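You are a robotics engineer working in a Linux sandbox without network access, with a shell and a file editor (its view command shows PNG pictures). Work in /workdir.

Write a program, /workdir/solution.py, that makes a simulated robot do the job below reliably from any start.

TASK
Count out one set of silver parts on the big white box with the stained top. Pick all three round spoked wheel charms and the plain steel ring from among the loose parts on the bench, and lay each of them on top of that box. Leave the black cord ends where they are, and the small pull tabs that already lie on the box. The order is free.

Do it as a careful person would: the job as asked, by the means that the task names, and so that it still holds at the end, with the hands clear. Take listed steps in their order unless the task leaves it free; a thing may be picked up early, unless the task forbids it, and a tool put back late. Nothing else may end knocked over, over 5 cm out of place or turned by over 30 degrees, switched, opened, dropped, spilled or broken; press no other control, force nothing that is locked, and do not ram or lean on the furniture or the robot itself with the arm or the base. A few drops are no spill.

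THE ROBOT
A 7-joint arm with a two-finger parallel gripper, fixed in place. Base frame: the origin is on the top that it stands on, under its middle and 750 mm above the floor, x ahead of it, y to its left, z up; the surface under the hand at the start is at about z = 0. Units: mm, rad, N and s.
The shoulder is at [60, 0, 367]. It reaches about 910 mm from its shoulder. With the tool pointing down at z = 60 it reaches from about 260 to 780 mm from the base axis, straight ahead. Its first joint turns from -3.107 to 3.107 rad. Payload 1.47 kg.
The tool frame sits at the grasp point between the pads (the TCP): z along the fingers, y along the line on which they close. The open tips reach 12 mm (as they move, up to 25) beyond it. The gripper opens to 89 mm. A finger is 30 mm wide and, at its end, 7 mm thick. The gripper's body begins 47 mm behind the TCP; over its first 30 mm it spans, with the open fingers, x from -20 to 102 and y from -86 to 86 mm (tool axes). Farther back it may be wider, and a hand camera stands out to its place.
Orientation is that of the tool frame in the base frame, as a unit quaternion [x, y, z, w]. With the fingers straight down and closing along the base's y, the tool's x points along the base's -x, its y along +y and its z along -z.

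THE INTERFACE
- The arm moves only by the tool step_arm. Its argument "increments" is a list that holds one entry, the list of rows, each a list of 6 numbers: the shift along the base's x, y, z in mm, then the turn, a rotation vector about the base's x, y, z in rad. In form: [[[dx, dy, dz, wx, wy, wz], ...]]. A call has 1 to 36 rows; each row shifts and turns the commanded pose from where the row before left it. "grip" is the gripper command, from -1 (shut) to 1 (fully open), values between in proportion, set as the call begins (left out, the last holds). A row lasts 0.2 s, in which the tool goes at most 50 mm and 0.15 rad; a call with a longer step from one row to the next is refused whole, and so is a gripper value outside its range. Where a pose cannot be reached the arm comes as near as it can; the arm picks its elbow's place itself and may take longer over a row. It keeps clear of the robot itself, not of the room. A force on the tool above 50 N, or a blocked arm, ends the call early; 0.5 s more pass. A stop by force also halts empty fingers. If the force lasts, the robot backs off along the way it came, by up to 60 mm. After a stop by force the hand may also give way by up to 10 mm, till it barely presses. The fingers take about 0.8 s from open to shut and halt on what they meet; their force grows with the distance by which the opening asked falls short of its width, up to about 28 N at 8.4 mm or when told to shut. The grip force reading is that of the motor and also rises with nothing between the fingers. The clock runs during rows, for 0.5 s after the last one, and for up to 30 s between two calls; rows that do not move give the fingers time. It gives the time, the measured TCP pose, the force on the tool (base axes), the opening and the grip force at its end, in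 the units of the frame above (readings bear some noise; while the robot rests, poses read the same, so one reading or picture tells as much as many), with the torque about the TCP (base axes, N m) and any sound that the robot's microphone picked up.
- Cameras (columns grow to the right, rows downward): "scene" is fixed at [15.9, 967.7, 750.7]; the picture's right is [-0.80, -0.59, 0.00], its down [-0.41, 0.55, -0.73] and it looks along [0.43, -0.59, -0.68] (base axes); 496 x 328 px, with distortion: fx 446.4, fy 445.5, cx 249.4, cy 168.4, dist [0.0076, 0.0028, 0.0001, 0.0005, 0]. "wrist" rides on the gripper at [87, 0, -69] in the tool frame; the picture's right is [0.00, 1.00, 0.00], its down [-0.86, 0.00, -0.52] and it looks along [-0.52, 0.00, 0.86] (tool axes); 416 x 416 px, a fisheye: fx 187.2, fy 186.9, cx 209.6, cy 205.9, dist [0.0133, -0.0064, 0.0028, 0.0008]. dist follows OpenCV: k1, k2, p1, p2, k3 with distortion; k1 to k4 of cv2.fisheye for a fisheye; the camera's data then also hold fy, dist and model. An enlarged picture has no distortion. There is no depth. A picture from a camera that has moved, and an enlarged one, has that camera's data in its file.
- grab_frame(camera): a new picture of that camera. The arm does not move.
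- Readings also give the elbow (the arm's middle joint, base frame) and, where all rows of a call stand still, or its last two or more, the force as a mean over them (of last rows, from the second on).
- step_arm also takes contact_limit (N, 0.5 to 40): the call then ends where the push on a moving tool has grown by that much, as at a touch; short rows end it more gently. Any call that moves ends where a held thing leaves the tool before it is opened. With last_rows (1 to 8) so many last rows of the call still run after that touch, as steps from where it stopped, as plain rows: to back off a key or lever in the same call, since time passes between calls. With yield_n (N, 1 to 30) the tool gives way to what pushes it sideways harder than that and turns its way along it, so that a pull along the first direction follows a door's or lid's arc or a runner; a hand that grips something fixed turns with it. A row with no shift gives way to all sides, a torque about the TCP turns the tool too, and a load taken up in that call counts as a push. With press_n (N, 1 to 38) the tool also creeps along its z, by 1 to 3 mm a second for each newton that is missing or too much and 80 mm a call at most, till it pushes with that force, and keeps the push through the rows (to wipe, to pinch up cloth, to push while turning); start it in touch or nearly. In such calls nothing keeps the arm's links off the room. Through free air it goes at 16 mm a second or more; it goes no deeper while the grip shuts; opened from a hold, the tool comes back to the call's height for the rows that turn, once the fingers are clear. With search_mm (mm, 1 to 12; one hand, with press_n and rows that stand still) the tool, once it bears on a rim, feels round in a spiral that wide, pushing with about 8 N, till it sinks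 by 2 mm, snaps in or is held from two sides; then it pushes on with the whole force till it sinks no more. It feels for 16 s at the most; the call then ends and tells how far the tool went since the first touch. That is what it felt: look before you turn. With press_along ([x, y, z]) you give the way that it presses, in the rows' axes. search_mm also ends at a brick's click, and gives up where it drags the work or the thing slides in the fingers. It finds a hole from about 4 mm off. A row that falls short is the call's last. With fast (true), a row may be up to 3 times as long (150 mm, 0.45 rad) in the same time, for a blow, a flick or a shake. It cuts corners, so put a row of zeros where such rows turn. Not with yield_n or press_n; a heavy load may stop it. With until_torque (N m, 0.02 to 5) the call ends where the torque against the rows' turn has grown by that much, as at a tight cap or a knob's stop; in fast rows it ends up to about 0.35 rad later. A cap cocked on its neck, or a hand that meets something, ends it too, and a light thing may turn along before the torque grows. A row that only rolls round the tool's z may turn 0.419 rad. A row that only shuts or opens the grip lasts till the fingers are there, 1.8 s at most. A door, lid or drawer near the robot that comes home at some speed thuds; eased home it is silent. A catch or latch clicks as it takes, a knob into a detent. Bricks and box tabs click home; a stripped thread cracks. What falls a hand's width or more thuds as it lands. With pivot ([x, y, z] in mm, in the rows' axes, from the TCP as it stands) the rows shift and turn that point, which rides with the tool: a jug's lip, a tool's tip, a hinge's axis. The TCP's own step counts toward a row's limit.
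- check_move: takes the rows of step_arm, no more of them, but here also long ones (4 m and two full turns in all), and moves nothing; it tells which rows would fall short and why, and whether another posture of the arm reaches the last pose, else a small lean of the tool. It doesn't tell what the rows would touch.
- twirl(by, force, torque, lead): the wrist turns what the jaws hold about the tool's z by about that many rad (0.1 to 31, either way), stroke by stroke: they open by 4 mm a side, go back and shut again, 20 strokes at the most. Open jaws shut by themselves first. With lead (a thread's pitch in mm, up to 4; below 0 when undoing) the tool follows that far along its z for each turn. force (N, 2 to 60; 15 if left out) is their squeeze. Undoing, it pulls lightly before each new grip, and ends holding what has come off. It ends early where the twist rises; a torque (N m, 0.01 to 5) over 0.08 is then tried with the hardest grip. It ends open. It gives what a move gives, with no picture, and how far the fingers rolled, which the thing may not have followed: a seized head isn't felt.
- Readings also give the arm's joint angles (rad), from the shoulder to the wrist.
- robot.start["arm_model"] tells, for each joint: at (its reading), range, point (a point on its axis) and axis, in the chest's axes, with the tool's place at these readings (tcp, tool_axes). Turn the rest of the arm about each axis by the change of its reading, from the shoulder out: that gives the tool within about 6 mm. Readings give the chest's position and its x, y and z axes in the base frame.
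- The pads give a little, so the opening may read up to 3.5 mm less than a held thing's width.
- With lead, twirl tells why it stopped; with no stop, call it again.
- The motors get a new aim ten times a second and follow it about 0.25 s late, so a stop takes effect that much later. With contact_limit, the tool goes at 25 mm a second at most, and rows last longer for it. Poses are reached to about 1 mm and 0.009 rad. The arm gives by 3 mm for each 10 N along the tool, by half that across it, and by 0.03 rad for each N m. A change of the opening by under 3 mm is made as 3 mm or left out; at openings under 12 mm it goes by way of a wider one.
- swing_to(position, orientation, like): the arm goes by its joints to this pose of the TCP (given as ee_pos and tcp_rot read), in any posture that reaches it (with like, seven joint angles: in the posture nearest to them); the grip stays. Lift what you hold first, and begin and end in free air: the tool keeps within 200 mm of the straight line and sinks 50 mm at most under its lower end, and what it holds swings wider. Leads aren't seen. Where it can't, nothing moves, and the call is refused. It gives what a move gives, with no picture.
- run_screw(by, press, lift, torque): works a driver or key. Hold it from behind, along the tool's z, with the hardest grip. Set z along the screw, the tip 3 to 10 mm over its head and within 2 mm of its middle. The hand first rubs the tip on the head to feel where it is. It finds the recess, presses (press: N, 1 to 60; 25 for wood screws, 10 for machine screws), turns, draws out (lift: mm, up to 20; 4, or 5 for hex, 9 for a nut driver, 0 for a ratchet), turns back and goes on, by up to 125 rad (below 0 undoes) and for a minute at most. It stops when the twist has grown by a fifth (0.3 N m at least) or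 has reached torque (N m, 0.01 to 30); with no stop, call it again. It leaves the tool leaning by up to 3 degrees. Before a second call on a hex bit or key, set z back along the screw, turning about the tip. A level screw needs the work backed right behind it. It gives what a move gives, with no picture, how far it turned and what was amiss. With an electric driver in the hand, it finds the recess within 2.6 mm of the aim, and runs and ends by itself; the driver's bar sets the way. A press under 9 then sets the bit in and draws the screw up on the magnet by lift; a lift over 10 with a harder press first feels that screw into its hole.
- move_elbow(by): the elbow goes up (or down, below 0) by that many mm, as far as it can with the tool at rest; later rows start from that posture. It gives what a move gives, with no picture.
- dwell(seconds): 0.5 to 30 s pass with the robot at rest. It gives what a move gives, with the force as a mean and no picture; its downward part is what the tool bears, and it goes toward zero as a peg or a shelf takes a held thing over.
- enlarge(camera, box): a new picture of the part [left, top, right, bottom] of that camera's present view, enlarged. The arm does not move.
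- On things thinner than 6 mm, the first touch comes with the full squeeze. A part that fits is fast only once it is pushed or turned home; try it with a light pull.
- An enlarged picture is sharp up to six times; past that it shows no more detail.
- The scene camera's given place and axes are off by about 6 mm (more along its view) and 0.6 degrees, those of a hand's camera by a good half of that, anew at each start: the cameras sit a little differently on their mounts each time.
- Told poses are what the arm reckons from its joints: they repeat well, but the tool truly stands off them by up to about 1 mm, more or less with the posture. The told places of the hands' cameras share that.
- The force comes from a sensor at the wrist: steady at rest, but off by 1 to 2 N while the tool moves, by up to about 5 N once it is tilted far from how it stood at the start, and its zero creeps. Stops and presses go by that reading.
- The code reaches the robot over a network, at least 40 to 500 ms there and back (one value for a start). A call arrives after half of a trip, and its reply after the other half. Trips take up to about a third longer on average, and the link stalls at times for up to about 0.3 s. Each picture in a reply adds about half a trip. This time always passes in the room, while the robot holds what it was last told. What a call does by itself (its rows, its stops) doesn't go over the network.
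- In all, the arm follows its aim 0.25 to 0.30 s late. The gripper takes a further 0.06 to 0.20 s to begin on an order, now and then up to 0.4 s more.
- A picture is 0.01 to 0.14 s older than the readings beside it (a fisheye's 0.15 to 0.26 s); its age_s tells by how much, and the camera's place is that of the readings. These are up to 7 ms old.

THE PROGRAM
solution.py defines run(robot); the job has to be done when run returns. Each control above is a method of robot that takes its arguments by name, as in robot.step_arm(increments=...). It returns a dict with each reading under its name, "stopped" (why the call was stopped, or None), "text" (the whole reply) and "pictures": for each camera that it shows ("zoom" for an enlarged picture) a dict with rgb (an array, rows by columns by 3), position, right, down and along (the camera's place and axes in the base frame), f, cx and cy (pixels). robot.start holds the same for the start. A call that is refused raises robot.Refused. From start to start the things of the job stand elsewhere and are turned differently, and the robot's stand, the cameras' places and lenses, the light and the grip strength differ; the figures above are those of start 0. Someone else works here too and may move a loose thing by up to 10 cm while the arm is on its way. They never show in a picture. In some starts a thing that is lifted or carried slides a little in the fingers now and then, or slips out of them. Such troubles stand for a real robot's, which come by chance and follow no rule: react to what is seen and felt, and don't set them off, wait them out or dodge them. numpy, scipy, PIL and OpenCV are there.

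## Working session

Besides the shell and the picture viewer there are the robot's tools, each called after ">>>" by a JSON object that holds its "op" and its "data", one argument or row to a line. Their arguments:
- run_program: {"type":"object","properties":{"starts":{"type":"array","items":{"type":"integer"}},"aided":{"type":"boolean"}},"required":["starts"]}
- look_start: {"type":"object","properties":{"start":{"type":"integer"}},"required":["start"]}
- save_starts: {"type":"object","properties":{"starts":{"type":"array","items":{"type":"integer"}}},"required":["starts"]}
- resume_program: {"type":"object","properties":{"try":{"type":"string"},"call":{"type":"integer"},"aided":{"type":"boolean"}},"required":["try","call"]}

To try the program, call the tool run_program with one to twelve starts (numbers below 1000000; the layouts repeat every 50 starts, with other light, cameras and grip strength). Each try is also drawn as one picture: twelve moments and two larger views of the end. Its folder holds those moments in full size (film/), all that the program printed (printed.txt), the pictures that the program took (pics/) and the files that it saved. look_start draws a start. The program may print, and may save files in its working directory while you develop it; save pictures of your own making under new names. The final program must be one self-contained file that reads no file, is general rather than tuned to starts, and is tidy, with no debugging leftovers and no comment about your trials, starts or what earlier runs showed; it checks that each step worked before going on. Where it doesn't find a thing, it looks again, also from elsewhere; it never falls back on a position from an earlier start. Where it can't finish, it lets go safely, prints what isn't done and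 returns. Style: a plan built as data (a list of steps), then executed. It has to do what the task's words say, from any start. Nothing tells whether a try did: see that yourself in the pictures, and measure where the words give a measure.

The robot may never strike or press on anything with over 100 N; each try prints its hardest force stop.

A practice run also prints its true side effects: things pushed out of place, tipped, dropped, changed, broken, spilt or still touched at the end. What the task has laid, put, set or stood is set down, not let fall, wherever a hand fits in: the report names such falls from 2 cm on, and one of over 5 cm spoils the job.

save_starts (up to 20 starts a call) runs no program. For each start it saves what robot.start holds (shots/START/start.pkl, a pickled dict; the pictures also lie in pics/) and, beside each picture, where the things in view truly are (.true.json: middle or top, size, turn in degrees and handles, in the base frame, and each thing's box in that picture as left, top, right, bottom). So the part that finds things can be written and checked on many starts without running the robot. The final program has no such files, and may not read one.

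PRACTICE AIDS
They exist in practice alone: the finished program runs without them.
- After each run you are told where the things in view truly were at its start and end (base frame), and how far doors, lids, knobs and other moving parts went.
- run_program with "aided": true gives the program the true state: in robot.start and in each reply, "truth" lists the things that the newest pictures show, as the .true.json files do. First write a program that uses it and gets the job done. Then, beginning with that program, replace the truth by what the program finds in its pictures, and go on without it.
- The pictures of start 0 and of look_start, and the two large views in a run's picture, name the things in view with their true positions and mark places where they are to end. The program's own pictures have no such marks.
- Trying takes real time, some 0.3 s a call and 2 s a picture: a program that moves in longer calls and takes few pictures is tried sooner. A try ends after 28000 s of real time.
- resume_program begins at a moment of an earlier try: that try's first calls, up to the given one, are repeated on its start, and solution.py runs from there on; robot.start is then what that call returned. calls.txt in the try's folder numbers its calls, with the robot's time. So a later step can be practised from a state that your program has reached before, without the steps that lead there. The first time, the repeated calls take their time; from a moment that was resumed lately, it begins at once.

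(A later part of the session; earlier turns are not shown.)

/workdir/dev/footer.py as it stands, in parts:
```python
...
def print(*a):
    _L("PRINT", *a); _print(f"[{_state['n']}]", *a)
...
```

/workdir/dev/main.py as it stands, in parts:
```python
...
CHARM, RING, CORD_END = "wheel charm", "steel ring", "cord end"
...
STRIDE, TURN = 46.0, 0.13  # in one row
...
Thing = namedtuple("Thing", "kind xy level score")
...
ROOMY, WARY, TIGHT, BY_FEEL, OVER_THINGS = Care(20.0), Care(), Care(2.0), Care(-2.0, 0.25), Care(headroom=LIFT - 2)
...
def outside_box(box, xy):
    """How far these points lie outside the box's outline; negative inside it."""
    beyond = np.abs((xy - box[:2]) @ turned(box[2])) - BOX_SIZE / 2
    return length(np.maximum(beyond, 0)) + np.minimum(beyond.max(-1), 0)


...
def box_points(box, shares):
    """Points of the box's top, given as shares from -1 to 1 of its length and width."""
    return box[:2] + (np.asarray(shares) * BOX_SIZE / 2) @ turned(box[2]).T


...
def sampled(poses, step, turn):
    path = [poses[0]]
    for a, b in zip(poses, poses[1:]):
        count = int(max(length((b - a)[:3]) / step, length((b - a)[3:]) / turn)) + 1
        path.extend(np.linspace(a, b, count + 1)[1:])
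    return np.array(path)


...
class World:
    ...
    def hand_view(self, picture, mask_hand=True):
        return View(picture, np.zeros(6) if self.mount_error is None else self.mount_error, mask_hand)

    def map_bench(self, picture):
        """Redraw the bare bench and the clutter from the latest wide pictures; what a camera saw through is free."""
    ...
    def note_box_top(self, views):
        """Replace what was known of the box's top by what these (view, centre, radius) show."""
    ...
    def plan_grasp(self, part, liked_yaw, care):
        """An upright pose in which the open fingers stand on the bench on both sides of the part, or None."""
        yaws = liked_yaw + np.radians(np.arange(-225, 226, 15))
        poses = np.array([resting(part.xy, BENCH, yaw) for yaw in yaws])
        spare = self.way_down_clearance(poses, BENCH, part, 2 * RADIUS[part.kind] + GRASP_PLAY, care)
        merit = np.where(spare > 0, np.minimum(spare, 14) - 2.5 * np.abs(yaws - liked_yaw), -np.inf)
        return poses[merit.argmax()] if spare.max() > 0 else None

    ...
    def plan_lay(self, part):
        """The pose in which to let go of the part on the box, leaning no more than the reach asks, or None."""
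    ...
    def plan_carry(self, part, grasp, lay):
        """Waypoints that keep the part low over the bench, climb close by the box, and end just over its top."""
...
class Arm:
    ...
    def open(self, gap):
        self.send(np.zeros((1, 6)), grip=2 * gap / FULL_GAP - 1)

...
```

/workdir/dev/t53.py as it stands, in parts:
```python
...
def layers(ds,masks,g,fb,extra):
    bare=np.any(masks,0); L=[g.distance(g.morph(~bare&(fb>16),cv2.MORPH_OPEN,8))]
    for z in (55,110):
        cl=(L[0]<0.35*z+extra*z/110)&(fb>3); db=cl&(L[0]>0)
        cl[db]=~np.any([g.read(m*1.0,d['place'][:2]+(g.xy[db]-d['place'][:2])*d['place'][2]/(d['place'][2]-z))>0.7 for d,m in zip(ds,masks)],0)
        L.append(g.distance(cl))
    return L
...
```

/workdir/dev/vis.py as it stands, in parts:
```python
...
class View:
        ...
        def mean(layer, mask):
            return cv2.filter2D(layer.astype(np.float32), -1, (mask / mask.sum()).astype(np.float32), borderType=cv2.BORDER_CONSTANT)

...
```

```bash
cd /workdir; cat runs/057_start7049/log.txt | cut -c1-260 | sed -n 1,75p; cat > solution.py <<'E'
def run(robot):
    s = robot.start
    print(s["ee_pos"], s["finger_gap"], s["force"])
    for t in s.get("truth", []):
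        if t["name"] in ("steel ring", "open parts carton"): print(t)
E
```

```text
[0 t=0.0] POSTURE [-1.688, -0.925, 1.264, 2.274, 0.89, 1.365, 2.29] [136.1, 217.1, 556.1] [459.2, -59.6, 286.9]
[1 t=0.0] SPOT [718.   340.     0.73] 1100
[9 t=11.1] box [727.28 343.05   0.74]   tabs 411
[13 t=18.1] bench [560. 512.] 145.0 wh(552,491)s0.80eNone co(435,463) st(504,577)s0.72eNone
[17 t=23.2] bench [368. 608.] 145.0 wh(407,541)s0.74eNone st(504,578)s0.71eNone wh(552,491)s0.80eNone co(435,463)
[21 t=28.4] bench [500. 428.] 145.0 wh(552,492)s0.79eNone co(435,463) wh(407,541)s0.74eNone st(504,578)s0.71eNone
[25 t=33.8] bench [300. 524.] 145.0 wh(407,542)s0.85eNone wh(311,394)s0.57eNone co(264,449) wh(552,492)s0.79eNone co(435,463) st(504,578)s0.71eNone
[28 t=41.8] near [('wh', [-0.3, -5.6], 0.87, 'None')]
[31 t=46.9] near [('wh', [1.6, -2.6], 0.72, 'None')]
[34 t=50.4] near [('wh', [1.1, -2.2], 0.8, 'None')]
[37 t=55.5] near [('wh', [-2.1, -0.0], 0.73, 'None')]
[40 t=58.7] near [('wh', [-1.8, 0.7], 0.85, 'None')]
[43 t=63.8] near [('wh', [-4.5, -3.4], 0.86, 'None')]
[43 t=63.8] mount [0.33 1.42 2.96] [-0.16 -0.09  0.06] 0.32 6
[49 t=70.5] box [724.47 341.51   0.73]   tabs 677
[53 t=78.2] bench [504.3  577.99] 105 wh(550,489)s0.75eNone st(503,574)s0.79eNone wh(407,542)s0.85eNone wh(311,394)s0.57eNone co(264,449) co(435,463)
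[53 t=78.2] lay [652.73 391.29  90.     0.58   0.  ]
[53 t=78.2] grasp steel ring None 6.0
[53 t=78.2] SLIDE (array([517.45, 583.31,   7.88,   1.12,   0.26]), array([-30.  , -51.96]))
[56 t=94.8] send 35 {'contact_limit': 4} -> [515.48 580.67  15.41   1.13   0.26] gap 11.5 F [0.3, -0.9, -0.3] 
[57 t=96.5] send 6 {'contact_limit': 3} -> [517.98 584.17   7.31   1.13   0.26] gap 11.5 F [0.1, -0.9, -0.3] stopped in row 6: the force on the tool changed by as much a
[58 t=100.2] send 15 {'press_n': 3, 'press_along': [0, 0, -1]} -> [487.75 531.52   5.15   1.12   0.27] gap 11.5 F [0.7, 1.3, 4.0] 
[65 t=107.8] bench [487.62 548.37] 120 wh(550,489)s0.78eNone wh(405,538)s0.77eNone st(476,527)s0.74eNone wh(311,394)s0.57eNone co(264,449)
[69 t=112.6] bench [475.93 526.76] 105 wh(550,489)s0.80eNone wh(405,538)s0.79eNone co(433,461) st(476,527)s0.78eNone wh(311,394)s0.57eNone co(264,449)
[69 t=112.6] lay [626.72 367.88  90.     0.58   0.  ]
[69 t=112.6] grasp steel ring [475.87 526.68   0.     0.58   0.  ] 6.0
[69 t=112.6] route [[475.9, 526.7, 16.0, 0.6, 0.0], [525.6, 452.7, 16.0, 0.6, 0.0], [571.6, 414.2, 106.0, 0.6, 0.0], [626.7, 367.9, 106.0, 0.6, 0.0]]
[72 t=125.5] send 31 {'contact_limit': 4} -> [475.65 526.91  25.5    0.58   0.  ] gap 36.7 F [-0.2, -0.2, 0.0] 
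[74 t=126.5] near [('st', [0.8, 0.2], 0.63, 'None')]
[75 t=127.9] send 3 {'contact_limit': 4} -> [475.86 526.67  12.2    0.58   0.  ] gap 36.7 F [-0.1, -0.3, 0.2] 
[76 t=129.7] send 7 {'contact_limit': 3} -> [476.51 527.32   0.4    0.57  -0.  ] gap 36.7 F [-0.3, -0.4, 0.1] stopped in row 6: the force on the tool changed by as much a
[78 t=132.9] send 5 {'press_n': 4, 'grip': -1} -> [477.81 527.05   1.4    0.57   0.  ] gap 22.0 F [0.7, -1.3, 3.4] 
[79 t=135.3] send 8 {} -> [625.43 366.75 103.5    0.58  -0.  ] gap 0.0 F [0.3, -0.2, 0.1] stopped in row 8: the held thing left the tool; the commande
[79 t=135.3] GO FAILED to [626.72 367.88 106.     0.58   0.  ] at [625.43 366.75 103.5    0.58  -0.  ] az 0.5754028981889185 wrist 599.7282854819696 J [0.461, 0.962, 0.182, 1.187, -0.171, 1.014, 0.079] elbow [298.1, 127.8, 492.1] clock: 135.3
[79 t=135.3] PRINT lay steel ring 1 of 1 on the box: stopped in row 8: the held thing left the tool; the commanded pose is now the measured one
[89 t=142.6] box [725.13 341.49   0.73]  st(617,372)s0.79eNone tabs 326
[89 t=142.6] SLIDE (array([600.17, 373.34,  97.88,  -0.67,  -0.26]), array([20.,  0.]))
[92 t=157.4] send 16 {'contact_limit': 4} -> [600.4  372.72 105.05  -0.67  -0.27] gap 11.9 F [0.5, 0.1, -0.7] 
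[93 t=159.1] send 5 {'contact_limit': 3} -> [600.76 374.4   96.62  -0.67  -0.26] gap 11.9 F [0.2, 0.3, 0.5] stopped in row 5: the force on the tool changed by as much a
[94 t=161.1] send 7 {'press_n': 3, 'press_along': [0, 0, -1]} -> [620.71 373.92  95.13  -0.67  -0.26] gap 11.9 F [-1.0, 0.6, 2.9] 
[103 t=168.8] box [724.47 341.42   0.74]  st(634,375)s0.79eNone tabs 394
[107 t=176.5] bench [549.9  488.74] 105 wh(550,489)s0.81eNone wh(405,538)s0.79eNone co(433,461) wh(311,394)s0.57eNone co(264,449)
[107 t=176.5] lay [611.47 346.94  90.     0.56   0.  ]
[107 t=176.5] grasp wheel charm [549.66 489.02   0.     0.56   0.  ] 6.0
[107 t=176.5] route [[549.7, 489.0, 16.0, 0.6, 0.0], [539.5, 471.6, 16.0, 0.6, 0.0], [569.5, 419.7, 106.0, 0.6, 0.0], [611.5, 346.9, 106.0, 0.6, 0.0]]
[110 t=189.3] send 32 {'contact_limit': 4} -> [549.43 488.91  23.4    0.57  -0.  ] gap 47.2 F [-0.4, -0.4, 0.0] 
[112 t=190.4] near [('wh', [0.0, -0.8], 0.71, 'None')]
[113 t=191.8] send 3 {'contact_limit': 4} -> [549.61 488.95  11.8    0.55  -0.  ] gap 47.2 F [-0.3, -0.4, 0.6] 
[114 t=193.6] send 7 {'contact_limit': 3} -> [549.13 488.48  -0.6    0.56  -0.  ] gap 47.2 F [-0.6, -0.5, 0.4] stopped in row 6: the force on the tool changed by as much a
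[116 t=197.0] send 5 {'press_n': 4, 'grip': -1} -> [551.08 489.27   0.6    0.56   0.  ] gap 33.5 F [0.2, 0.0, 3.4] 
[118 t=201.0] send 7 {'contact_limit': 3} -> [613.69 346.27  90.6    0.56   0.  ] gap 33.5 F [-0.2, -0.4, 0.3] stopped in row 7: the force on the tool changed by as much a
[128 t=208.6] box [724.58 341.14   0.73]  wh(612,346)s0.84eNone st(635,376)s0.78eNone tabs 646
[132 t=217.1] bench [405.4  538.25] 105 wh(405,538)s0.82eNone co(432,461) wh(311,394)s0.57eNone co(264,449)
[132 t=217.1] lay [667.33 397.25  90.79   0.58   0.05]
[132 t=217.1] grasp wheel charm [405.27 538.34   0.     0.58   0.  ] 6.0
[132 t=217.1] route [[405.3, 538.3, 16.0, 0.6, 0.0], [539.2, 471.3, 16.8, 0.6, 0.1], [591.1, 441.3, 106.8, 0.6, 0.1], [667.3, 397.3, 106.8, 0.6, 0.1]]
[135 t=230.4] send 31 {'contact_limit': 4} -> [405.27 538.39  24.8    0.58   0.  ] gap 46.8 F [0.0, 0.0, 0.1] 
[137 t=231.5] near [('wh', [0.2, -0.5], 0.75, 'None')]
[138 t=232.8] send 3 {'contact_limit': 4} -> [405.27 538.22  11.6    0.58   0.  ] gap 46.8 F [-0.4, -0.5, 0.3] 
[139 t=234.7] send 7 {'contact_limit': 3} -> [404.92 538.45  -0.5    0.58  -0.01] gap 46.8 F [0.0, -0.7, 0.7] stopped in row 6: the force on the tool changed by as much a
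[141 t=238.3] send 5 {'press_n': 4, 'grip': -1} -> [406.1  539.1    0.9    0.57   0.  ] gap 32.4 F [-0.3, -0.4, 3.8] 
[143 t=243.7] send 7 {'contact_limit': 3} -> [667.19 397.72  91.43   0.58   0.05] gap 32.4 F [-0.5, -0.6, 0.3] stopped in row 7: the force on the tool changed by as much a
[153 t=252.6] box [724.57 341.87   0.73]  wh(611,346)s0.85eNone wh(666,397)s0.81eNone st(635,375)s0.80eNone tabs 322
[157 t=260.9] bench [311.46 394.48] 105 wh(310,392)s0.74eNone co(263,446) co(432,461)
[157 t=260.9] lay [656.93 334.79  90.     0.51   0.  ]
[157 t=260.9] grasp wheel charm None 6.0
[157 t=260.9] SLIDE (array([302.54, 380.1 ,   9.13,   1.  ,  -0.35]), array([20.  , 34.64]))
[160 t=275.0] send 35 {'contact_limit': 4} -> [304.09 383.91  15.97   1.    -0.35] gap 0.0 F [0.2, 0.4, 0.8] 
[161 t=276.6] send 6 {'contact_limit': 3} -> [302.57 379.91   9.13   1.    -0.35] gap 0.0 F [-0.2, -0.1, 1.5] stopped in row 5: the force on the tool changed by as much a
[162 t=279.4] send 11 {'press_n': 3, 'press_along': [0, 0, -1]} -> [322.34 413.78   9.15   1.    -0.35] gap 0.0 F [-1.3, -1.0, 4.1] 
[169 t=285.9] bench [320.12 409.3 ] 120 wh(322,414)s0.78eNone co(263,446) co(432,461)
[173 t=290.8] bench [322.28 414.03] 105 wh(322,414)s0.73eNone co(263,446) co(432,461)
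[173 t=290.8] lay [656.93 334.79  90.     0.51   0.  ]
[173 t=290.8] grasp wheel charm [322.19 414.01   0.     1.03   0.  ] 6.0
[173 t=290.8] route [[322.2, 414.0, 16.0, 1.0, 0.0], [339.6, 524.4, 16.0, 1.0, 0.0], [538.7, 475.7, 16.0, 0.5, 0.0], [577.2, 429.8, 106.0, 0.5, 0.0], [656.9, 334.8, 106.0, 0.5, 0.0]]
```

>>> {"op": "resume_program", "data": {
  "try": "056_start7049",
  "call": 97,
  "aided": true
}}

```text
start 7049: the program ran to its end; ended at 165 s after 0 calls; force stops 0; side effects: steel ring was dropped, not set down; steel ring was let fall 9 cm into its place; picture: runs/058_start7049/film.png
truly, at the start (base frame, mm): wheel charm middle [309.0, 391.0, 2.0], turned -164.0 degrees; white counting box top top [723.0, 340.0, 90.0], turned -138.0 degrees; wheel charm middle [549.0, 488.0, 2.0], turned -160.0 degrees; wheel charm middle [404.0, 537.0, 2.0], turned -1.0 degrees; steel ring middle [501.0, 573.0, 2.0], turned 78.0 degrees; blue tissue pack middle [378.0, -67.0, 23.0]; cord end middle [501.0, 3.0, 9.0], turned -131.0 degrees; cord end middle [487.0, 18.0, 9.0], turned -95.0 degrees; cord end middle [518.0, -1.0, 9.0], turned -121.0 degrees; cord end middle [472.0, 24.0, 9.0], turned -18.0 degrees; zip pull tab middle [549.0, -4.0, 16.0], turned 169.0 degrees; zip pull tab middle [525.0, 23.0, 14.0], turned -104.0 degrees; zip pull tab middle [484.0, 49.0, 14.0], turned -150.0 degrees; cord end middle [468.0, 37.0, 9.0], turned -9.0 degrees; cord end middle [507.0, 26.0, 9.0], turned -107.0 degrees; cord end middle [561.0, -50.0, 9.0], turned 39.0 degrees
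truly, at the end (base frame, mm): wheel charm middle [309.0, 391.0, 2.0], turned -164.0 degrees; white counting box top top [723.0, 340.0, 90.0], turned -138.0 degrees; wheel charm middle [549.0, 488.0, 2.0], turned -160.0 degrees; wheel charm middle [404.0, 537.0, 2.0], turned -1.0 degrees; steel ring middle [506.0, 335.0, 2.0], turned -89.0 degrees; zip pull tab middle [617.0, 276.0, 91.0], turned -65.0 degrees; zip pull tab middle [505.0, 260.0, 14.0], turned 97.0 degrees; cord end middle [481.0, 255.0, 9.0], turned -75.0 degrees; cord end middle [464.0, 262.0, 9.0], turned -20.0 degrees; cord end middle [513.0, 249.0, 9.0], turned -82.0 degrees; zip pull tab middle [523.0, 238.0, 14.0], turned -169.0 degrees; cord end middle [498.0, 244.0, 9.0], turned -130.0 degrees; zip pull tab middle [543.0, 232.0, 16.0], turned 85.0 degrees; zip pull tab middle [488.0, 222.0, 16.0], turned 125.0 degrees; zip pull tab middle [489.0, 234.0, 9.0], turned 145.0 degrees; zip pull tab middle [677.0, 253.0, 91.0], turned 16.0 degrees
[505.7, 336.6, 204.5] 88.6 [-0.1, -0.5, 0.0]
{'name': 'steel ring', 'centre': [506.0, 335.0, 2.0], 'size': [25.0, 25.0, 6.0], 'yaw': -89.0, 'tilt': 0, 'foot_top_z': [-1.0, 5.0]}
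```

>>> {"op": "resume_program", "data": {
  "try": "056_start7049",
  "call": 139,
  "aided": true
}}

```text
start 7049: the program ran to its end; ended at 259 s after 0 calls; force stops 0; side effects: steel ring was dropped, not set down; steel ring was let fall 9 cm into its place; picture: runs/059_start7049/film.png
truly, at the start (base frame, mm): wheel charm middle [309.0, 391.0, 2.0], turned -164.0 degrees; white counting box top top [723.0, 340.0, 90.0], turned -138.0 degrees; wheel charm middle [549.0, 488.0, 2.0], turned -160.0 degrees; wheel charm middle [404.0, 537.0, 2.0], turned -1.0 degrees; steel ring middle [501.0, 573.0, 2.0], turned 78.0 degrees; blue tissue pack middle [378.0, -67.0, 23.0]; cord end middle [501.0, 3.0, 9.0], turned -131.0 degrees; cord end middle [487.0, 18.0, 9.0], turned -95.0 degrees; cord end middle [518.0, -1.0, 9.0], turned -121.0 degrees; cord end middle [472.0, 24.0, 9.0], turned -18.0 degrees; zip pull tab middle [549.0, -4.0, 16.0], turned 169.0 degrees; zip pull tab middle [525.0, 23.0, 14.0], turned -104.0 degrees; zip pull tab middle [484.0, 49.0, 14.0], turned -150.0 degrees; cord end middle [468.0, 37.0, 9.0], turned -9.0 degrees; cord end middle [507.0, 26.0, 9.0], turned -107.0 degrees; cord end middle [561.0, -50.0, 9.0], turned 39.0 degrees
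truly, at the end (base frame, mm): wheel charm middle [309.0, 391.0, 2.0], turned -164.0 degrees; white counting box top top [723.0, 340.0, 90.0], turned -138.0 degrees; wheel charm middle [549.0, 488.0, 2.0], turned -160.0 degrees; wheel charm middle [404.0, 537.0, 2.0], turned -1.0 degrees; steel ring middle [504.0, 338.0, 2.0], turned -90.0 degrees; zip pull tab middle [617.0, 276.0, 91.0], turned -65.0 degrees; cord end middle [431.0, 460.0, 5.0], turned -135.0 degrees; cord end middle [482.0, 255.0, 9.0], turned -75.0 degrees; cord end middle [498.0, 243.0, 9.0], turned -130.0 degrees; cord end middle [472.0, 235.0, 9.0], turned -30.0 degrees; zip pull tab middle [489.0, 233.0, 9.0], turned 145.0 degrees; zip pull tab middle [488.0, 221.0, 16.0], turned 125.0 degrees; zip pull tab middle [451.0, 230.0, 11.0], turned 154.0 degrees; cord end middle [506.0, 226.0, 9.0], turned -91.0 degrees; teardrop zip puller middle [490.0, 216.0, 14.0], turned 151.0 degrees; zip pull tab middle [524.0, 222.0, 12.0], turned 174.0 degrees
[487.1, 371.9, 204.4] 88.9 [-0.2, -0.3, 0.0]
{'name': 'steel ring', 'centre': [504.0, 338.0, 2.0], 'size': [25.0, 25.0, 6.0], 'yaw': -90.0, 'tilt': 0, 'foot_top_z': [-1.0, 5.0]}
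```

>>> {"op": "resume_program", "data": {
  "try": "056_start7049",
  "call": 173,
  "aided": true
}}

```text
start 7049: the program ran to its end; ended at 336 s after 0 calls; force stops 0; side effects: cord end was pushed out of place; picture: runs/060_start7049/film.png
truly, at the start (base frame, mm): wheel charm middle [309.0, 391.0, 2.0], turned -164.0 degrees; white counting box top top [723.0, 340.0, 90.0], turned -138.0 degrees; wheel charm middle [549.0, 488.0, 2.0], turned -160.0 degrees; wheel charm middle [404.0, 537.0, 2.0], turned -1.0 degrees; steel ring middle [501.0, 573.0, 2.0], turned 78.0 degrees; blue tissue pack middle [378.0, -67.0, 23.0]; cord end middle [501.0, 3.0, 9.0], turned -131.0 degrees; cord end middle [487.0, 18.0, 9.0], turned -95.0 degrees; cord end middle [518.0, -1.0, 9.0], turned -121.0 degrees; cord end middle [472.0, 24.0, 9.0], turned -18.0 degrees; zip pull tab middle [549.0, -4.0, 16.0], turned 169.0 degrees; zip pull tab middle [525.0, 23.0, 14.0], turned -104.0 degrees; zip pull tab middle [484.0, 49.0, 14.0], turned -150.0 degrees; cord end middle [468.0, 37.0, 9.0], turned -9.0 degrees; cord end middle [507.0, 26.0, 9.0], turned -107.0 degrees; cord end middle [561.0, -50.0, 9.0], turned 39.0 degrees
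truly, at the end (base frame, mm): wheel charm middle [309.0, 391.0, 2.0], turned -164.0 degrees; white counting box top top [723.0, 340.0, 90.0], turned -138.0 degrees; wheel charm middle [549.0, 488.0, 2.0], turned -160.0 degrees; wheel charm middle [404.0, 537.0, 2.0], turned -1.0 degrees; steel ring middle [471.0, 399.0, 2.0], turned -88.0 degrees; zip pull tab middle [617.0, 276.0, 91.0], turned -65.0 degrees; cord end middle [431.0, 460.0, 5.0], turned -135.0 degrees; cord end middle [498.0, 243.0, 9.0], turned -130.0 degrees; cord end middle [472.0, 235.0, 9.0], turned -30.0 degrees; zip pull tab middle [489.0, 233.0, 9.0], turned 145.0 degrees; zip pull tab middle [488.0, 221.0, 16.0], turned 125.0 degrees; zip pull tab middle [451.0, 230.0, 11.0], turned 154.0 degrees; cord end middle [506.0, 225.0, 9.0], turned -92.0 degrees; teardrop zip puller middle [490.0, 215.0, 14.0], turned 152.0 degrees; cord end middle [458.0, 224.0, 9.0], turned 12.0 degrees; zip pull tab middle [524.0, 222.0, 12.0], turned 175.0 degrees
[485.5, 376.7, 204.2] 88.9 [-0.3, -0.4, -0.1]
{'name': 'steel ring', 'centre': [471.0, 399.0, 2.0], 'size': [25.0, 25.0, 6.0], 'yaw': -88.0, 'tilt': 0, 'foot_top_z': [-1.0, 5.0]}
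```

>>> {"op": "resume_program", "data": {
  "try": "056_start7049",
  "call": 198,
  "aided": true
}}

```text
start 7049: the program ran to its end; ended at 374 s after 0 calls; force stops 0; side effects: cord end was pushed out of place; picture: runs/061_start7049/film.png
truly, at the start (base frame, mm): wheel charm middle [309.0, 391.0, 2.0], turned -164.0 degrees; white counting box top top [723.0, 340.0, 90.0], turned -138.0 degrees; wheel charm middle [549.0, 488.0, 2.0], turned -160.0 degrees; wheel charm middle [404.0, 537.0, 2.0], turned -1.0 degrees; steel ring middle [501.0, 573.0, 2.0], turned 78.0 degrees; blue tissue pack middle [378.0, -67.0, 23.0]; cord end middle [501.0, 3.0, 9.0], turned -131.0 degrees; cord end middle [487.0, 18.0, 9.0], turned -95.0 degrees; cord end middle [518.0, -1.0, 9.0], turned -121.0 degrees; cord end middle [472.0, 24.0, 9.0], turned -18.0 degrees; zip pull tab middle [549.0, -4.0, 16.0], turned 169.0 degrees; zip pull tab middle [525.0, 23.0, 14.0], turned -104.0 degrees; zip pull tab middle [484.0, 49.0, 14.0], turned -150.0 degrees; cord end middle [468.0, 37.0, 9.0], turned -9.0 degrees; cord end middle [507.0, 26.0, 9.0], turned -107.0 degrees; cord end middle [561.0, -50.0, 9.0], turned 39.0 degrees
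truly, at the end (base frame, mm): wheel charm middle [309.0, 391.0, 2.0], turned -164.0 degrees; white counting box top top [723.0, 340.0, 90.0], turned -138.0 degrees; wheel charm middle [549.0, 488.0, 2.0], turned -160.0 degrees; wheel charm middle [404.0, 537.0, 2.0], turned -1.0 degrees; steel ring middle [512.0, 465.0, 2.0], turned -144.0 degrees; zip pull tab middle [617.0, 276.0, 91.0], turned -65.0 degrees; zip pull tab middle [505.0, 259.0, 14.0], turned 97.0 degrees; cord end middle [431.0, 460.0, 5.0], turned -135.0 degrees; zip pull tab middle [677.0, 253.0, 91.0], turned 16.0 degrees; cord end middle [464.0, 261.0, 9.0], turned -21.0 degrees; cord end middle [482.0, 254.0, 9.0], turned -75.0 degrees; zip pull tab middle [698.0, 268.0, 91.0], turned 150.0 degrees; cord end middle [514.0, 248.0, 9.0], turned -82.0 degrees; zip pull tab middle [523.0, 237.0, 14.0], turned -168.0 degrees; cord end middle [452.0, 246.0, 9.0], turned 31.0 degrees; zip pull tab middle [489.0, 233.0, 9.0], turned 145.0 degrees
[508.1, 383.0, 238.5] 88.9 [0.0, -2.4, 0.3]
{'name': 'steel ring', 'centre': [512.0, 465.0, 2.0], 'size': [25.0, 25.0, 6.0], 'yaw': -144.0, 'tilt': 0, 'foot_top_z': [-1.0, 5.0]}
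```

```bash
cd /workdir; cat > solution.py <<'E'
import pickle
def run(robot):
    s = robot.start
    print(s["ee_pos"], s["finger_gap"], s["force"], s.get("stopped"))
    print(len(s.get("truth", [])))
    pickle.dump(s.get("truth", []), open("truth.pkl", "wb"))
E
ls runs/061_start7049; cat runs/061_start7049/calls.txt | tail -20; head -c 600 runs/056_start7049/pics/216_zoom.json
```

```text
calls.txt
film
film.png
pics
printed.txt
solution.py
179 345.9 s step_arm
180 352.7 s step_arm
181 353.8 s dwell
182 353.9 s enlarge
183 355.1 s step_arm
184 357.0 s step_arm
185 358.2 s step_arm
186 360.4 s step_arm
187 363.0 s step_arm
188 364.7 s step_arm
189 365.9 s step_arm
190 367.3 s step_arm
191 368.4 s step_arm
192 369.8 s step_arm
193 371.5 s step_arm
194 372.6 s dwell
195 372.6 s grab_frame
196 373.3 s enlarge
197 373.6 s enlarge
198 373.8 s enlarge
{"position": [469.3, 488.3, 118.8], "right": [0.9992, 0.0398, 0.004], "down": [0.032, -0.8565, 0.5152], "along": [0.024, -0.5147, -0.8571], "f": 871.8, "cx": 210.8, "cy": 155.6, "age_s": 0.239}
```

>>> {"op": "resume_program", "data": {
  "try": "056_start7049",
  "call": 188
}}

```text
start 7049: the program ran to its end; ended at 367 s after 0 calls; force stops 0; side effects: cord end was pushed out of place; white box is still touched; steel ring is still touched; steel ring was dropped, not set down; steel ring was let fall 6 cm into its place; picture: runs/062_start7049/film.png
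truly, at the start (base frame, mm): wheel charm middle [309.0, 391.0, 2.0], turned -164.0 degrees; white counting box top top [723.0, 340.0, 90.0], turned -138.0 degrees; wheel charm middle [549.0, 488.0, 2.0], turned -160.0 degrees; wheel charm middle [404.0, 537.0, 2.0], turned -1.0 degrees; steel ring middle [501.0, 573.0, 2.0], turned 78.0 degrees; blue tissue pack middle [378.0, -67.0, 23.0]; cord end middle [501.0, 3.0, 9.0], turned -131.0 degrees; cord end middle [487.0, 18.0, 9.0], turned -95.0 degrees; cord end middle [518.0, -1.0, 9.0], turned -121.0 degrees; cord end middle [472.0, 24.0, 9.0], turned -18.0 degrees; zip pull tab middle [549.0, -4.0, 16.0], turned 169.0 degrees; zip pull tab middle [525.0, 23.0, 14.0], turned -104.0 degrees; zip pull tab middle [484.0, 49.0, 14.0], turned -150.0 degrees; cord end middle [468.0, 37.0, 9.0], turned -9.0 degrees; cord end middle [507.0, 26.0, 9.0], turned -107.0 degrees; cord end middle [561.0, -50.0, 9.0], turned 39.0 degrees
truly, at the end (base frame, mm): wheel charm middle [309.0, 391.0, 2.0], turned -164.0 degrees; white counting box top top [723.0, 340.0, 90.0], turned -138.0 degrees; wheel charm middle [549.0, 488.0, 2.0], turned -160.0 degrees; wheel charm middle [404.0, 537.0, 2.0], turned -1.0 degrees; steel ring middle [599.0, 343.0, 92.0], turned -148.0 degrees; zip pull tab middle [617.0, 276.0, 91.0], turned -65.0 degrees; zip pull tab middle [677.0, 253.0, 91.0], turned 16.0 degrees; zip pull tab middle [698.0, 268.0, 91.0], turned 150.0 degrees; white counting box middle [723.0, 340.0, 45.0], turned -138.0 degrees; cord end middle [581.0, 223.0, 9.0], turned -17.0 degrees; zip pull tab middle [551.0, 218.0, 16.0], turned -157.0 degrees; zip pull tab middle [571.0, 198.0, 15.0], turned -42.0 degrees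; cord end middle [596.0, 196.0, 9.0], turned -29.0 degrees; cord end middle [557.0, 194.0, 9.0], turned -9.0 degrees; cord end middle [615.0, 178.0, 9.0], turned -95.0 degrees; cord end middle [583.0, 178.0, 9.0], turned 18.0 degrees
[601.6, 344.7, 115.3] 22.0 [-0.3, -0.4, 0.6] stopped in row 7: the force on the tool changed by as much as was asked; the commanded pose now lies on the row's line, as far along as the tool got
0
```

```bash
cd /workdir; cp dev/main.py solution.py; cat dev/t40.py dev/ds.py | head -120; cat runs/056_start7049/pics/210_wrist.json
```

```text
from main import *; from ds import *
import os, time, sys
np.set_printoptions(precision=2,suppress=True,linewidth=170)
def world(run,upto=999):
    log=open(run+'/log.txt').read().splitlines()
    nums=lambda s:np.array([float(x) for x in re.findall(r'-?\d+\.\d*',s)])
    me=nums([l for l in log if '] mount' in l][0].split('mount')[1])[:6]; me[3:]=np.radians(me[3:])
    W=World(); W.mount_error=me; W.box=nums([l for l in log if '] box [' in l][-1].split('box')[1])[:3]
    ps=[pic(f) for f in sorted(glob.glob(run+'/pics/*wrist.png')) if int(os.path.basename(f)[:3])<=upto]
    W.bench_pictures=ps[:-1]; W.map_bench(ps[-1]); return W
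def show(run,c,z,first,r=70,maxn=4,step=1):
    W=world(run); ims=[]; c=np.array(c,float)
    for f in sorted(glob.glob(run+'/pics/*zoom.png')):
        n=int(os.path.basename(f)[:3])
        if n<first: continue
        v=W.hand_view(pic(f))
        if not v.shows(at_height(c,z)) or v.place[2]>400: continue
        up=[(a.round(1),b.round(2)) for a,b in find_upright_parts(v,c,25)]
        print(n,v.place.round(),up,[(p.kind,p.xy.round(),round(p.score,2)) for p in find_parts(v,c,25,0.)])
        g=Grid(c,r,0.5); top,seen=v.from_above(g,z); im=(top*seen[...,None]).clip(0,255).astype(np.uint8)[...,::-1].copy()
        im[np.abs(outside_box(W.box,g.xy))<0.3]=(0,0,255); im[np.abs(W.room(g.xy,0.))<0.3]=(255,0,0); im[np.abs(W.room(g.xy,55.))<0.3]=(0,255,0); im[np.abs(W.room(g.xy,110.))<0.3]=(0,255,255)
        ims.append(im)
    ims=ims[::step][:maxn]
    while len(ims)<maxn: ims.append(ims[0]*0)
    return np.hstack(ims)
if __name__=='__main__':
    a=show('../runs/042_start41',(553,364),13.,280); print()
    b=show('../runs/042_start8',(407,252),2.,250)
    cv2.imwrite('m1.png',np.vstack([a,b]))
import glob,json,numpy as np,cv2,re
def truth(start):
    i=start%50; th={}
    for c in ('scene','wrist'):
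        for t in json.load(open(f'/workdir/shots/{i}/pics/000_{c}.true.json'))['things']:
            th[(t['name'],tuple(t.get('centre',t.get('top'))))]=t
    return list(th.values())
def pic(f):
    c={k:(np.array(v) if isinstance(v,list) else v) for k,v in json.load(open(f[:-4]+'.json')).items()}
    c['rgb']=cv2.imread(f)[:,:,::-1].copy(); return c
def roomf(start):
    from scipy.spatial.transform import Rotation as Rot
    b=[t for t in truth(start) if 'box top' in t['name']][0]
    rot=np.radians(b['yaw']+93); R=Rot.from_euler('z',rot)
    return lambda x,y,z=0:R.apply([x-671,y-651,0])+[b['top'][0],b['top'][1],z]
def survey(start):
    fs=sorted(glob.glob(f'/workdir/runs/009_start{start}/pics/*.png'))[2:]
    tags='full1 cell1 cell2 carton full2 cell3 box1 full3 box2 boxnear scenebox scell1 scell2 hover'.split()
    return {t:pic(f) for t,f in zip(tags,fs)}
STARTS=[1,2,7,9,13,19,53,55]
{"position": [535.0, 461.8, 273.7], "right": [0.6985, -0.7156, -0.0003], "down": [-0.6129, -0.5985, 0.5159], "along": [-0.3694, -0.3603, -0.8566], "f": 187.2, "cx": 209.6, "cy": 205.9, "fy": 186.9, "dist": [0.0133, -0.0064, 0.0028, 0.0008], "model": "fisheye", "age_s": 0.212}
```

```bash
cd /workdir/dev; cat > t64.py <<'E'
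from t40 import *
run='../runs/056_start7049'
W=World(); W.mount_error=np.r_[0.33,1.42,2.96,np.radians([-0.16,-0.09,0.06])]; W.box=np.array([724.5,341.5,0.73])
ps=[pic(f) for f in sorted(glob.glob(run+'/pics/*wrist.png')) if int(os.path.basename(f)[:3])<=210]
W.things=[Thing(CHARM,np.array([550.,489]),0.,.8),Thing(CHARM,np.array([405.,538]),0.,.8),Thing(CHARM,np.array([310.,392]),0.,.8),Thing(CORD_END,np.array([432.,461]),0.,1),Thing(CORD_END,np.array([263.,446]),0.,1)]
ring=Thing(RING,np.array([471.5,399.5]),0.,.8); W.things.append(ring)
W.bench_pictures=ps[:-1]; W.map_bench(ps[-1])
corners = np.array(list(product((-1, 1), repeat=2)))
halves = [box_points(W.box, corners * [0.6, 1.05] + [end, 0]) for end in (-0.5, 0.5)]
W.note_box_top([(W.hand_view(pic(f'{run}/pics/{n}_zoom.png')),h.mean(0),145) for n,h in zip((108,109),halves)])
lay=W.plan_lay(ring); print('lay',lay)
for care in (WARY,ROOMY):
    g=W.plan_grasp(ring,lay[3],care); print('grasp',g)
    if g is not None:
        r=W.plan_carry(ring,g,lay); print(np.array(r)); print(len(sampled(r,STRIDE,TURN)))
im=np.dstack([(W.layers[...,k]<0)*255 for k in range(3)]).astype(np.uint8)
im[np.abs(outside_box(W.box,W.grid.xy))<2]=(0,0,255)
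cv2.imwrite('m1.png',cv2.resize(im[300:430,280:430],None,fx=6,fy=6,interpolation=cv2.INTER_NEAREST))
E
python3 t64.py
```

```text
lay [600.75 344.82  90.     0.57   0.  ]
grasp [471.5  399.5    0.     2.14   0.  ]
[[471.5  399.5   16.     2.14   0.  ]
 [436.13 422.16  16.     2.14   0.  ]
 [530.75 466.07  19.71   0.57   0.25]
 [550.75 431.42 109.71   0.57   0.25]
 [600.75 344.82 106.     0.57   0.  ]]
21
grasp None
```

```bash
cd /workdir; cp dev/main.py solution.py; md5sum solution.py
```

```text
a9b24a1651f2e14981d1a344022c46e1  solution.py
```

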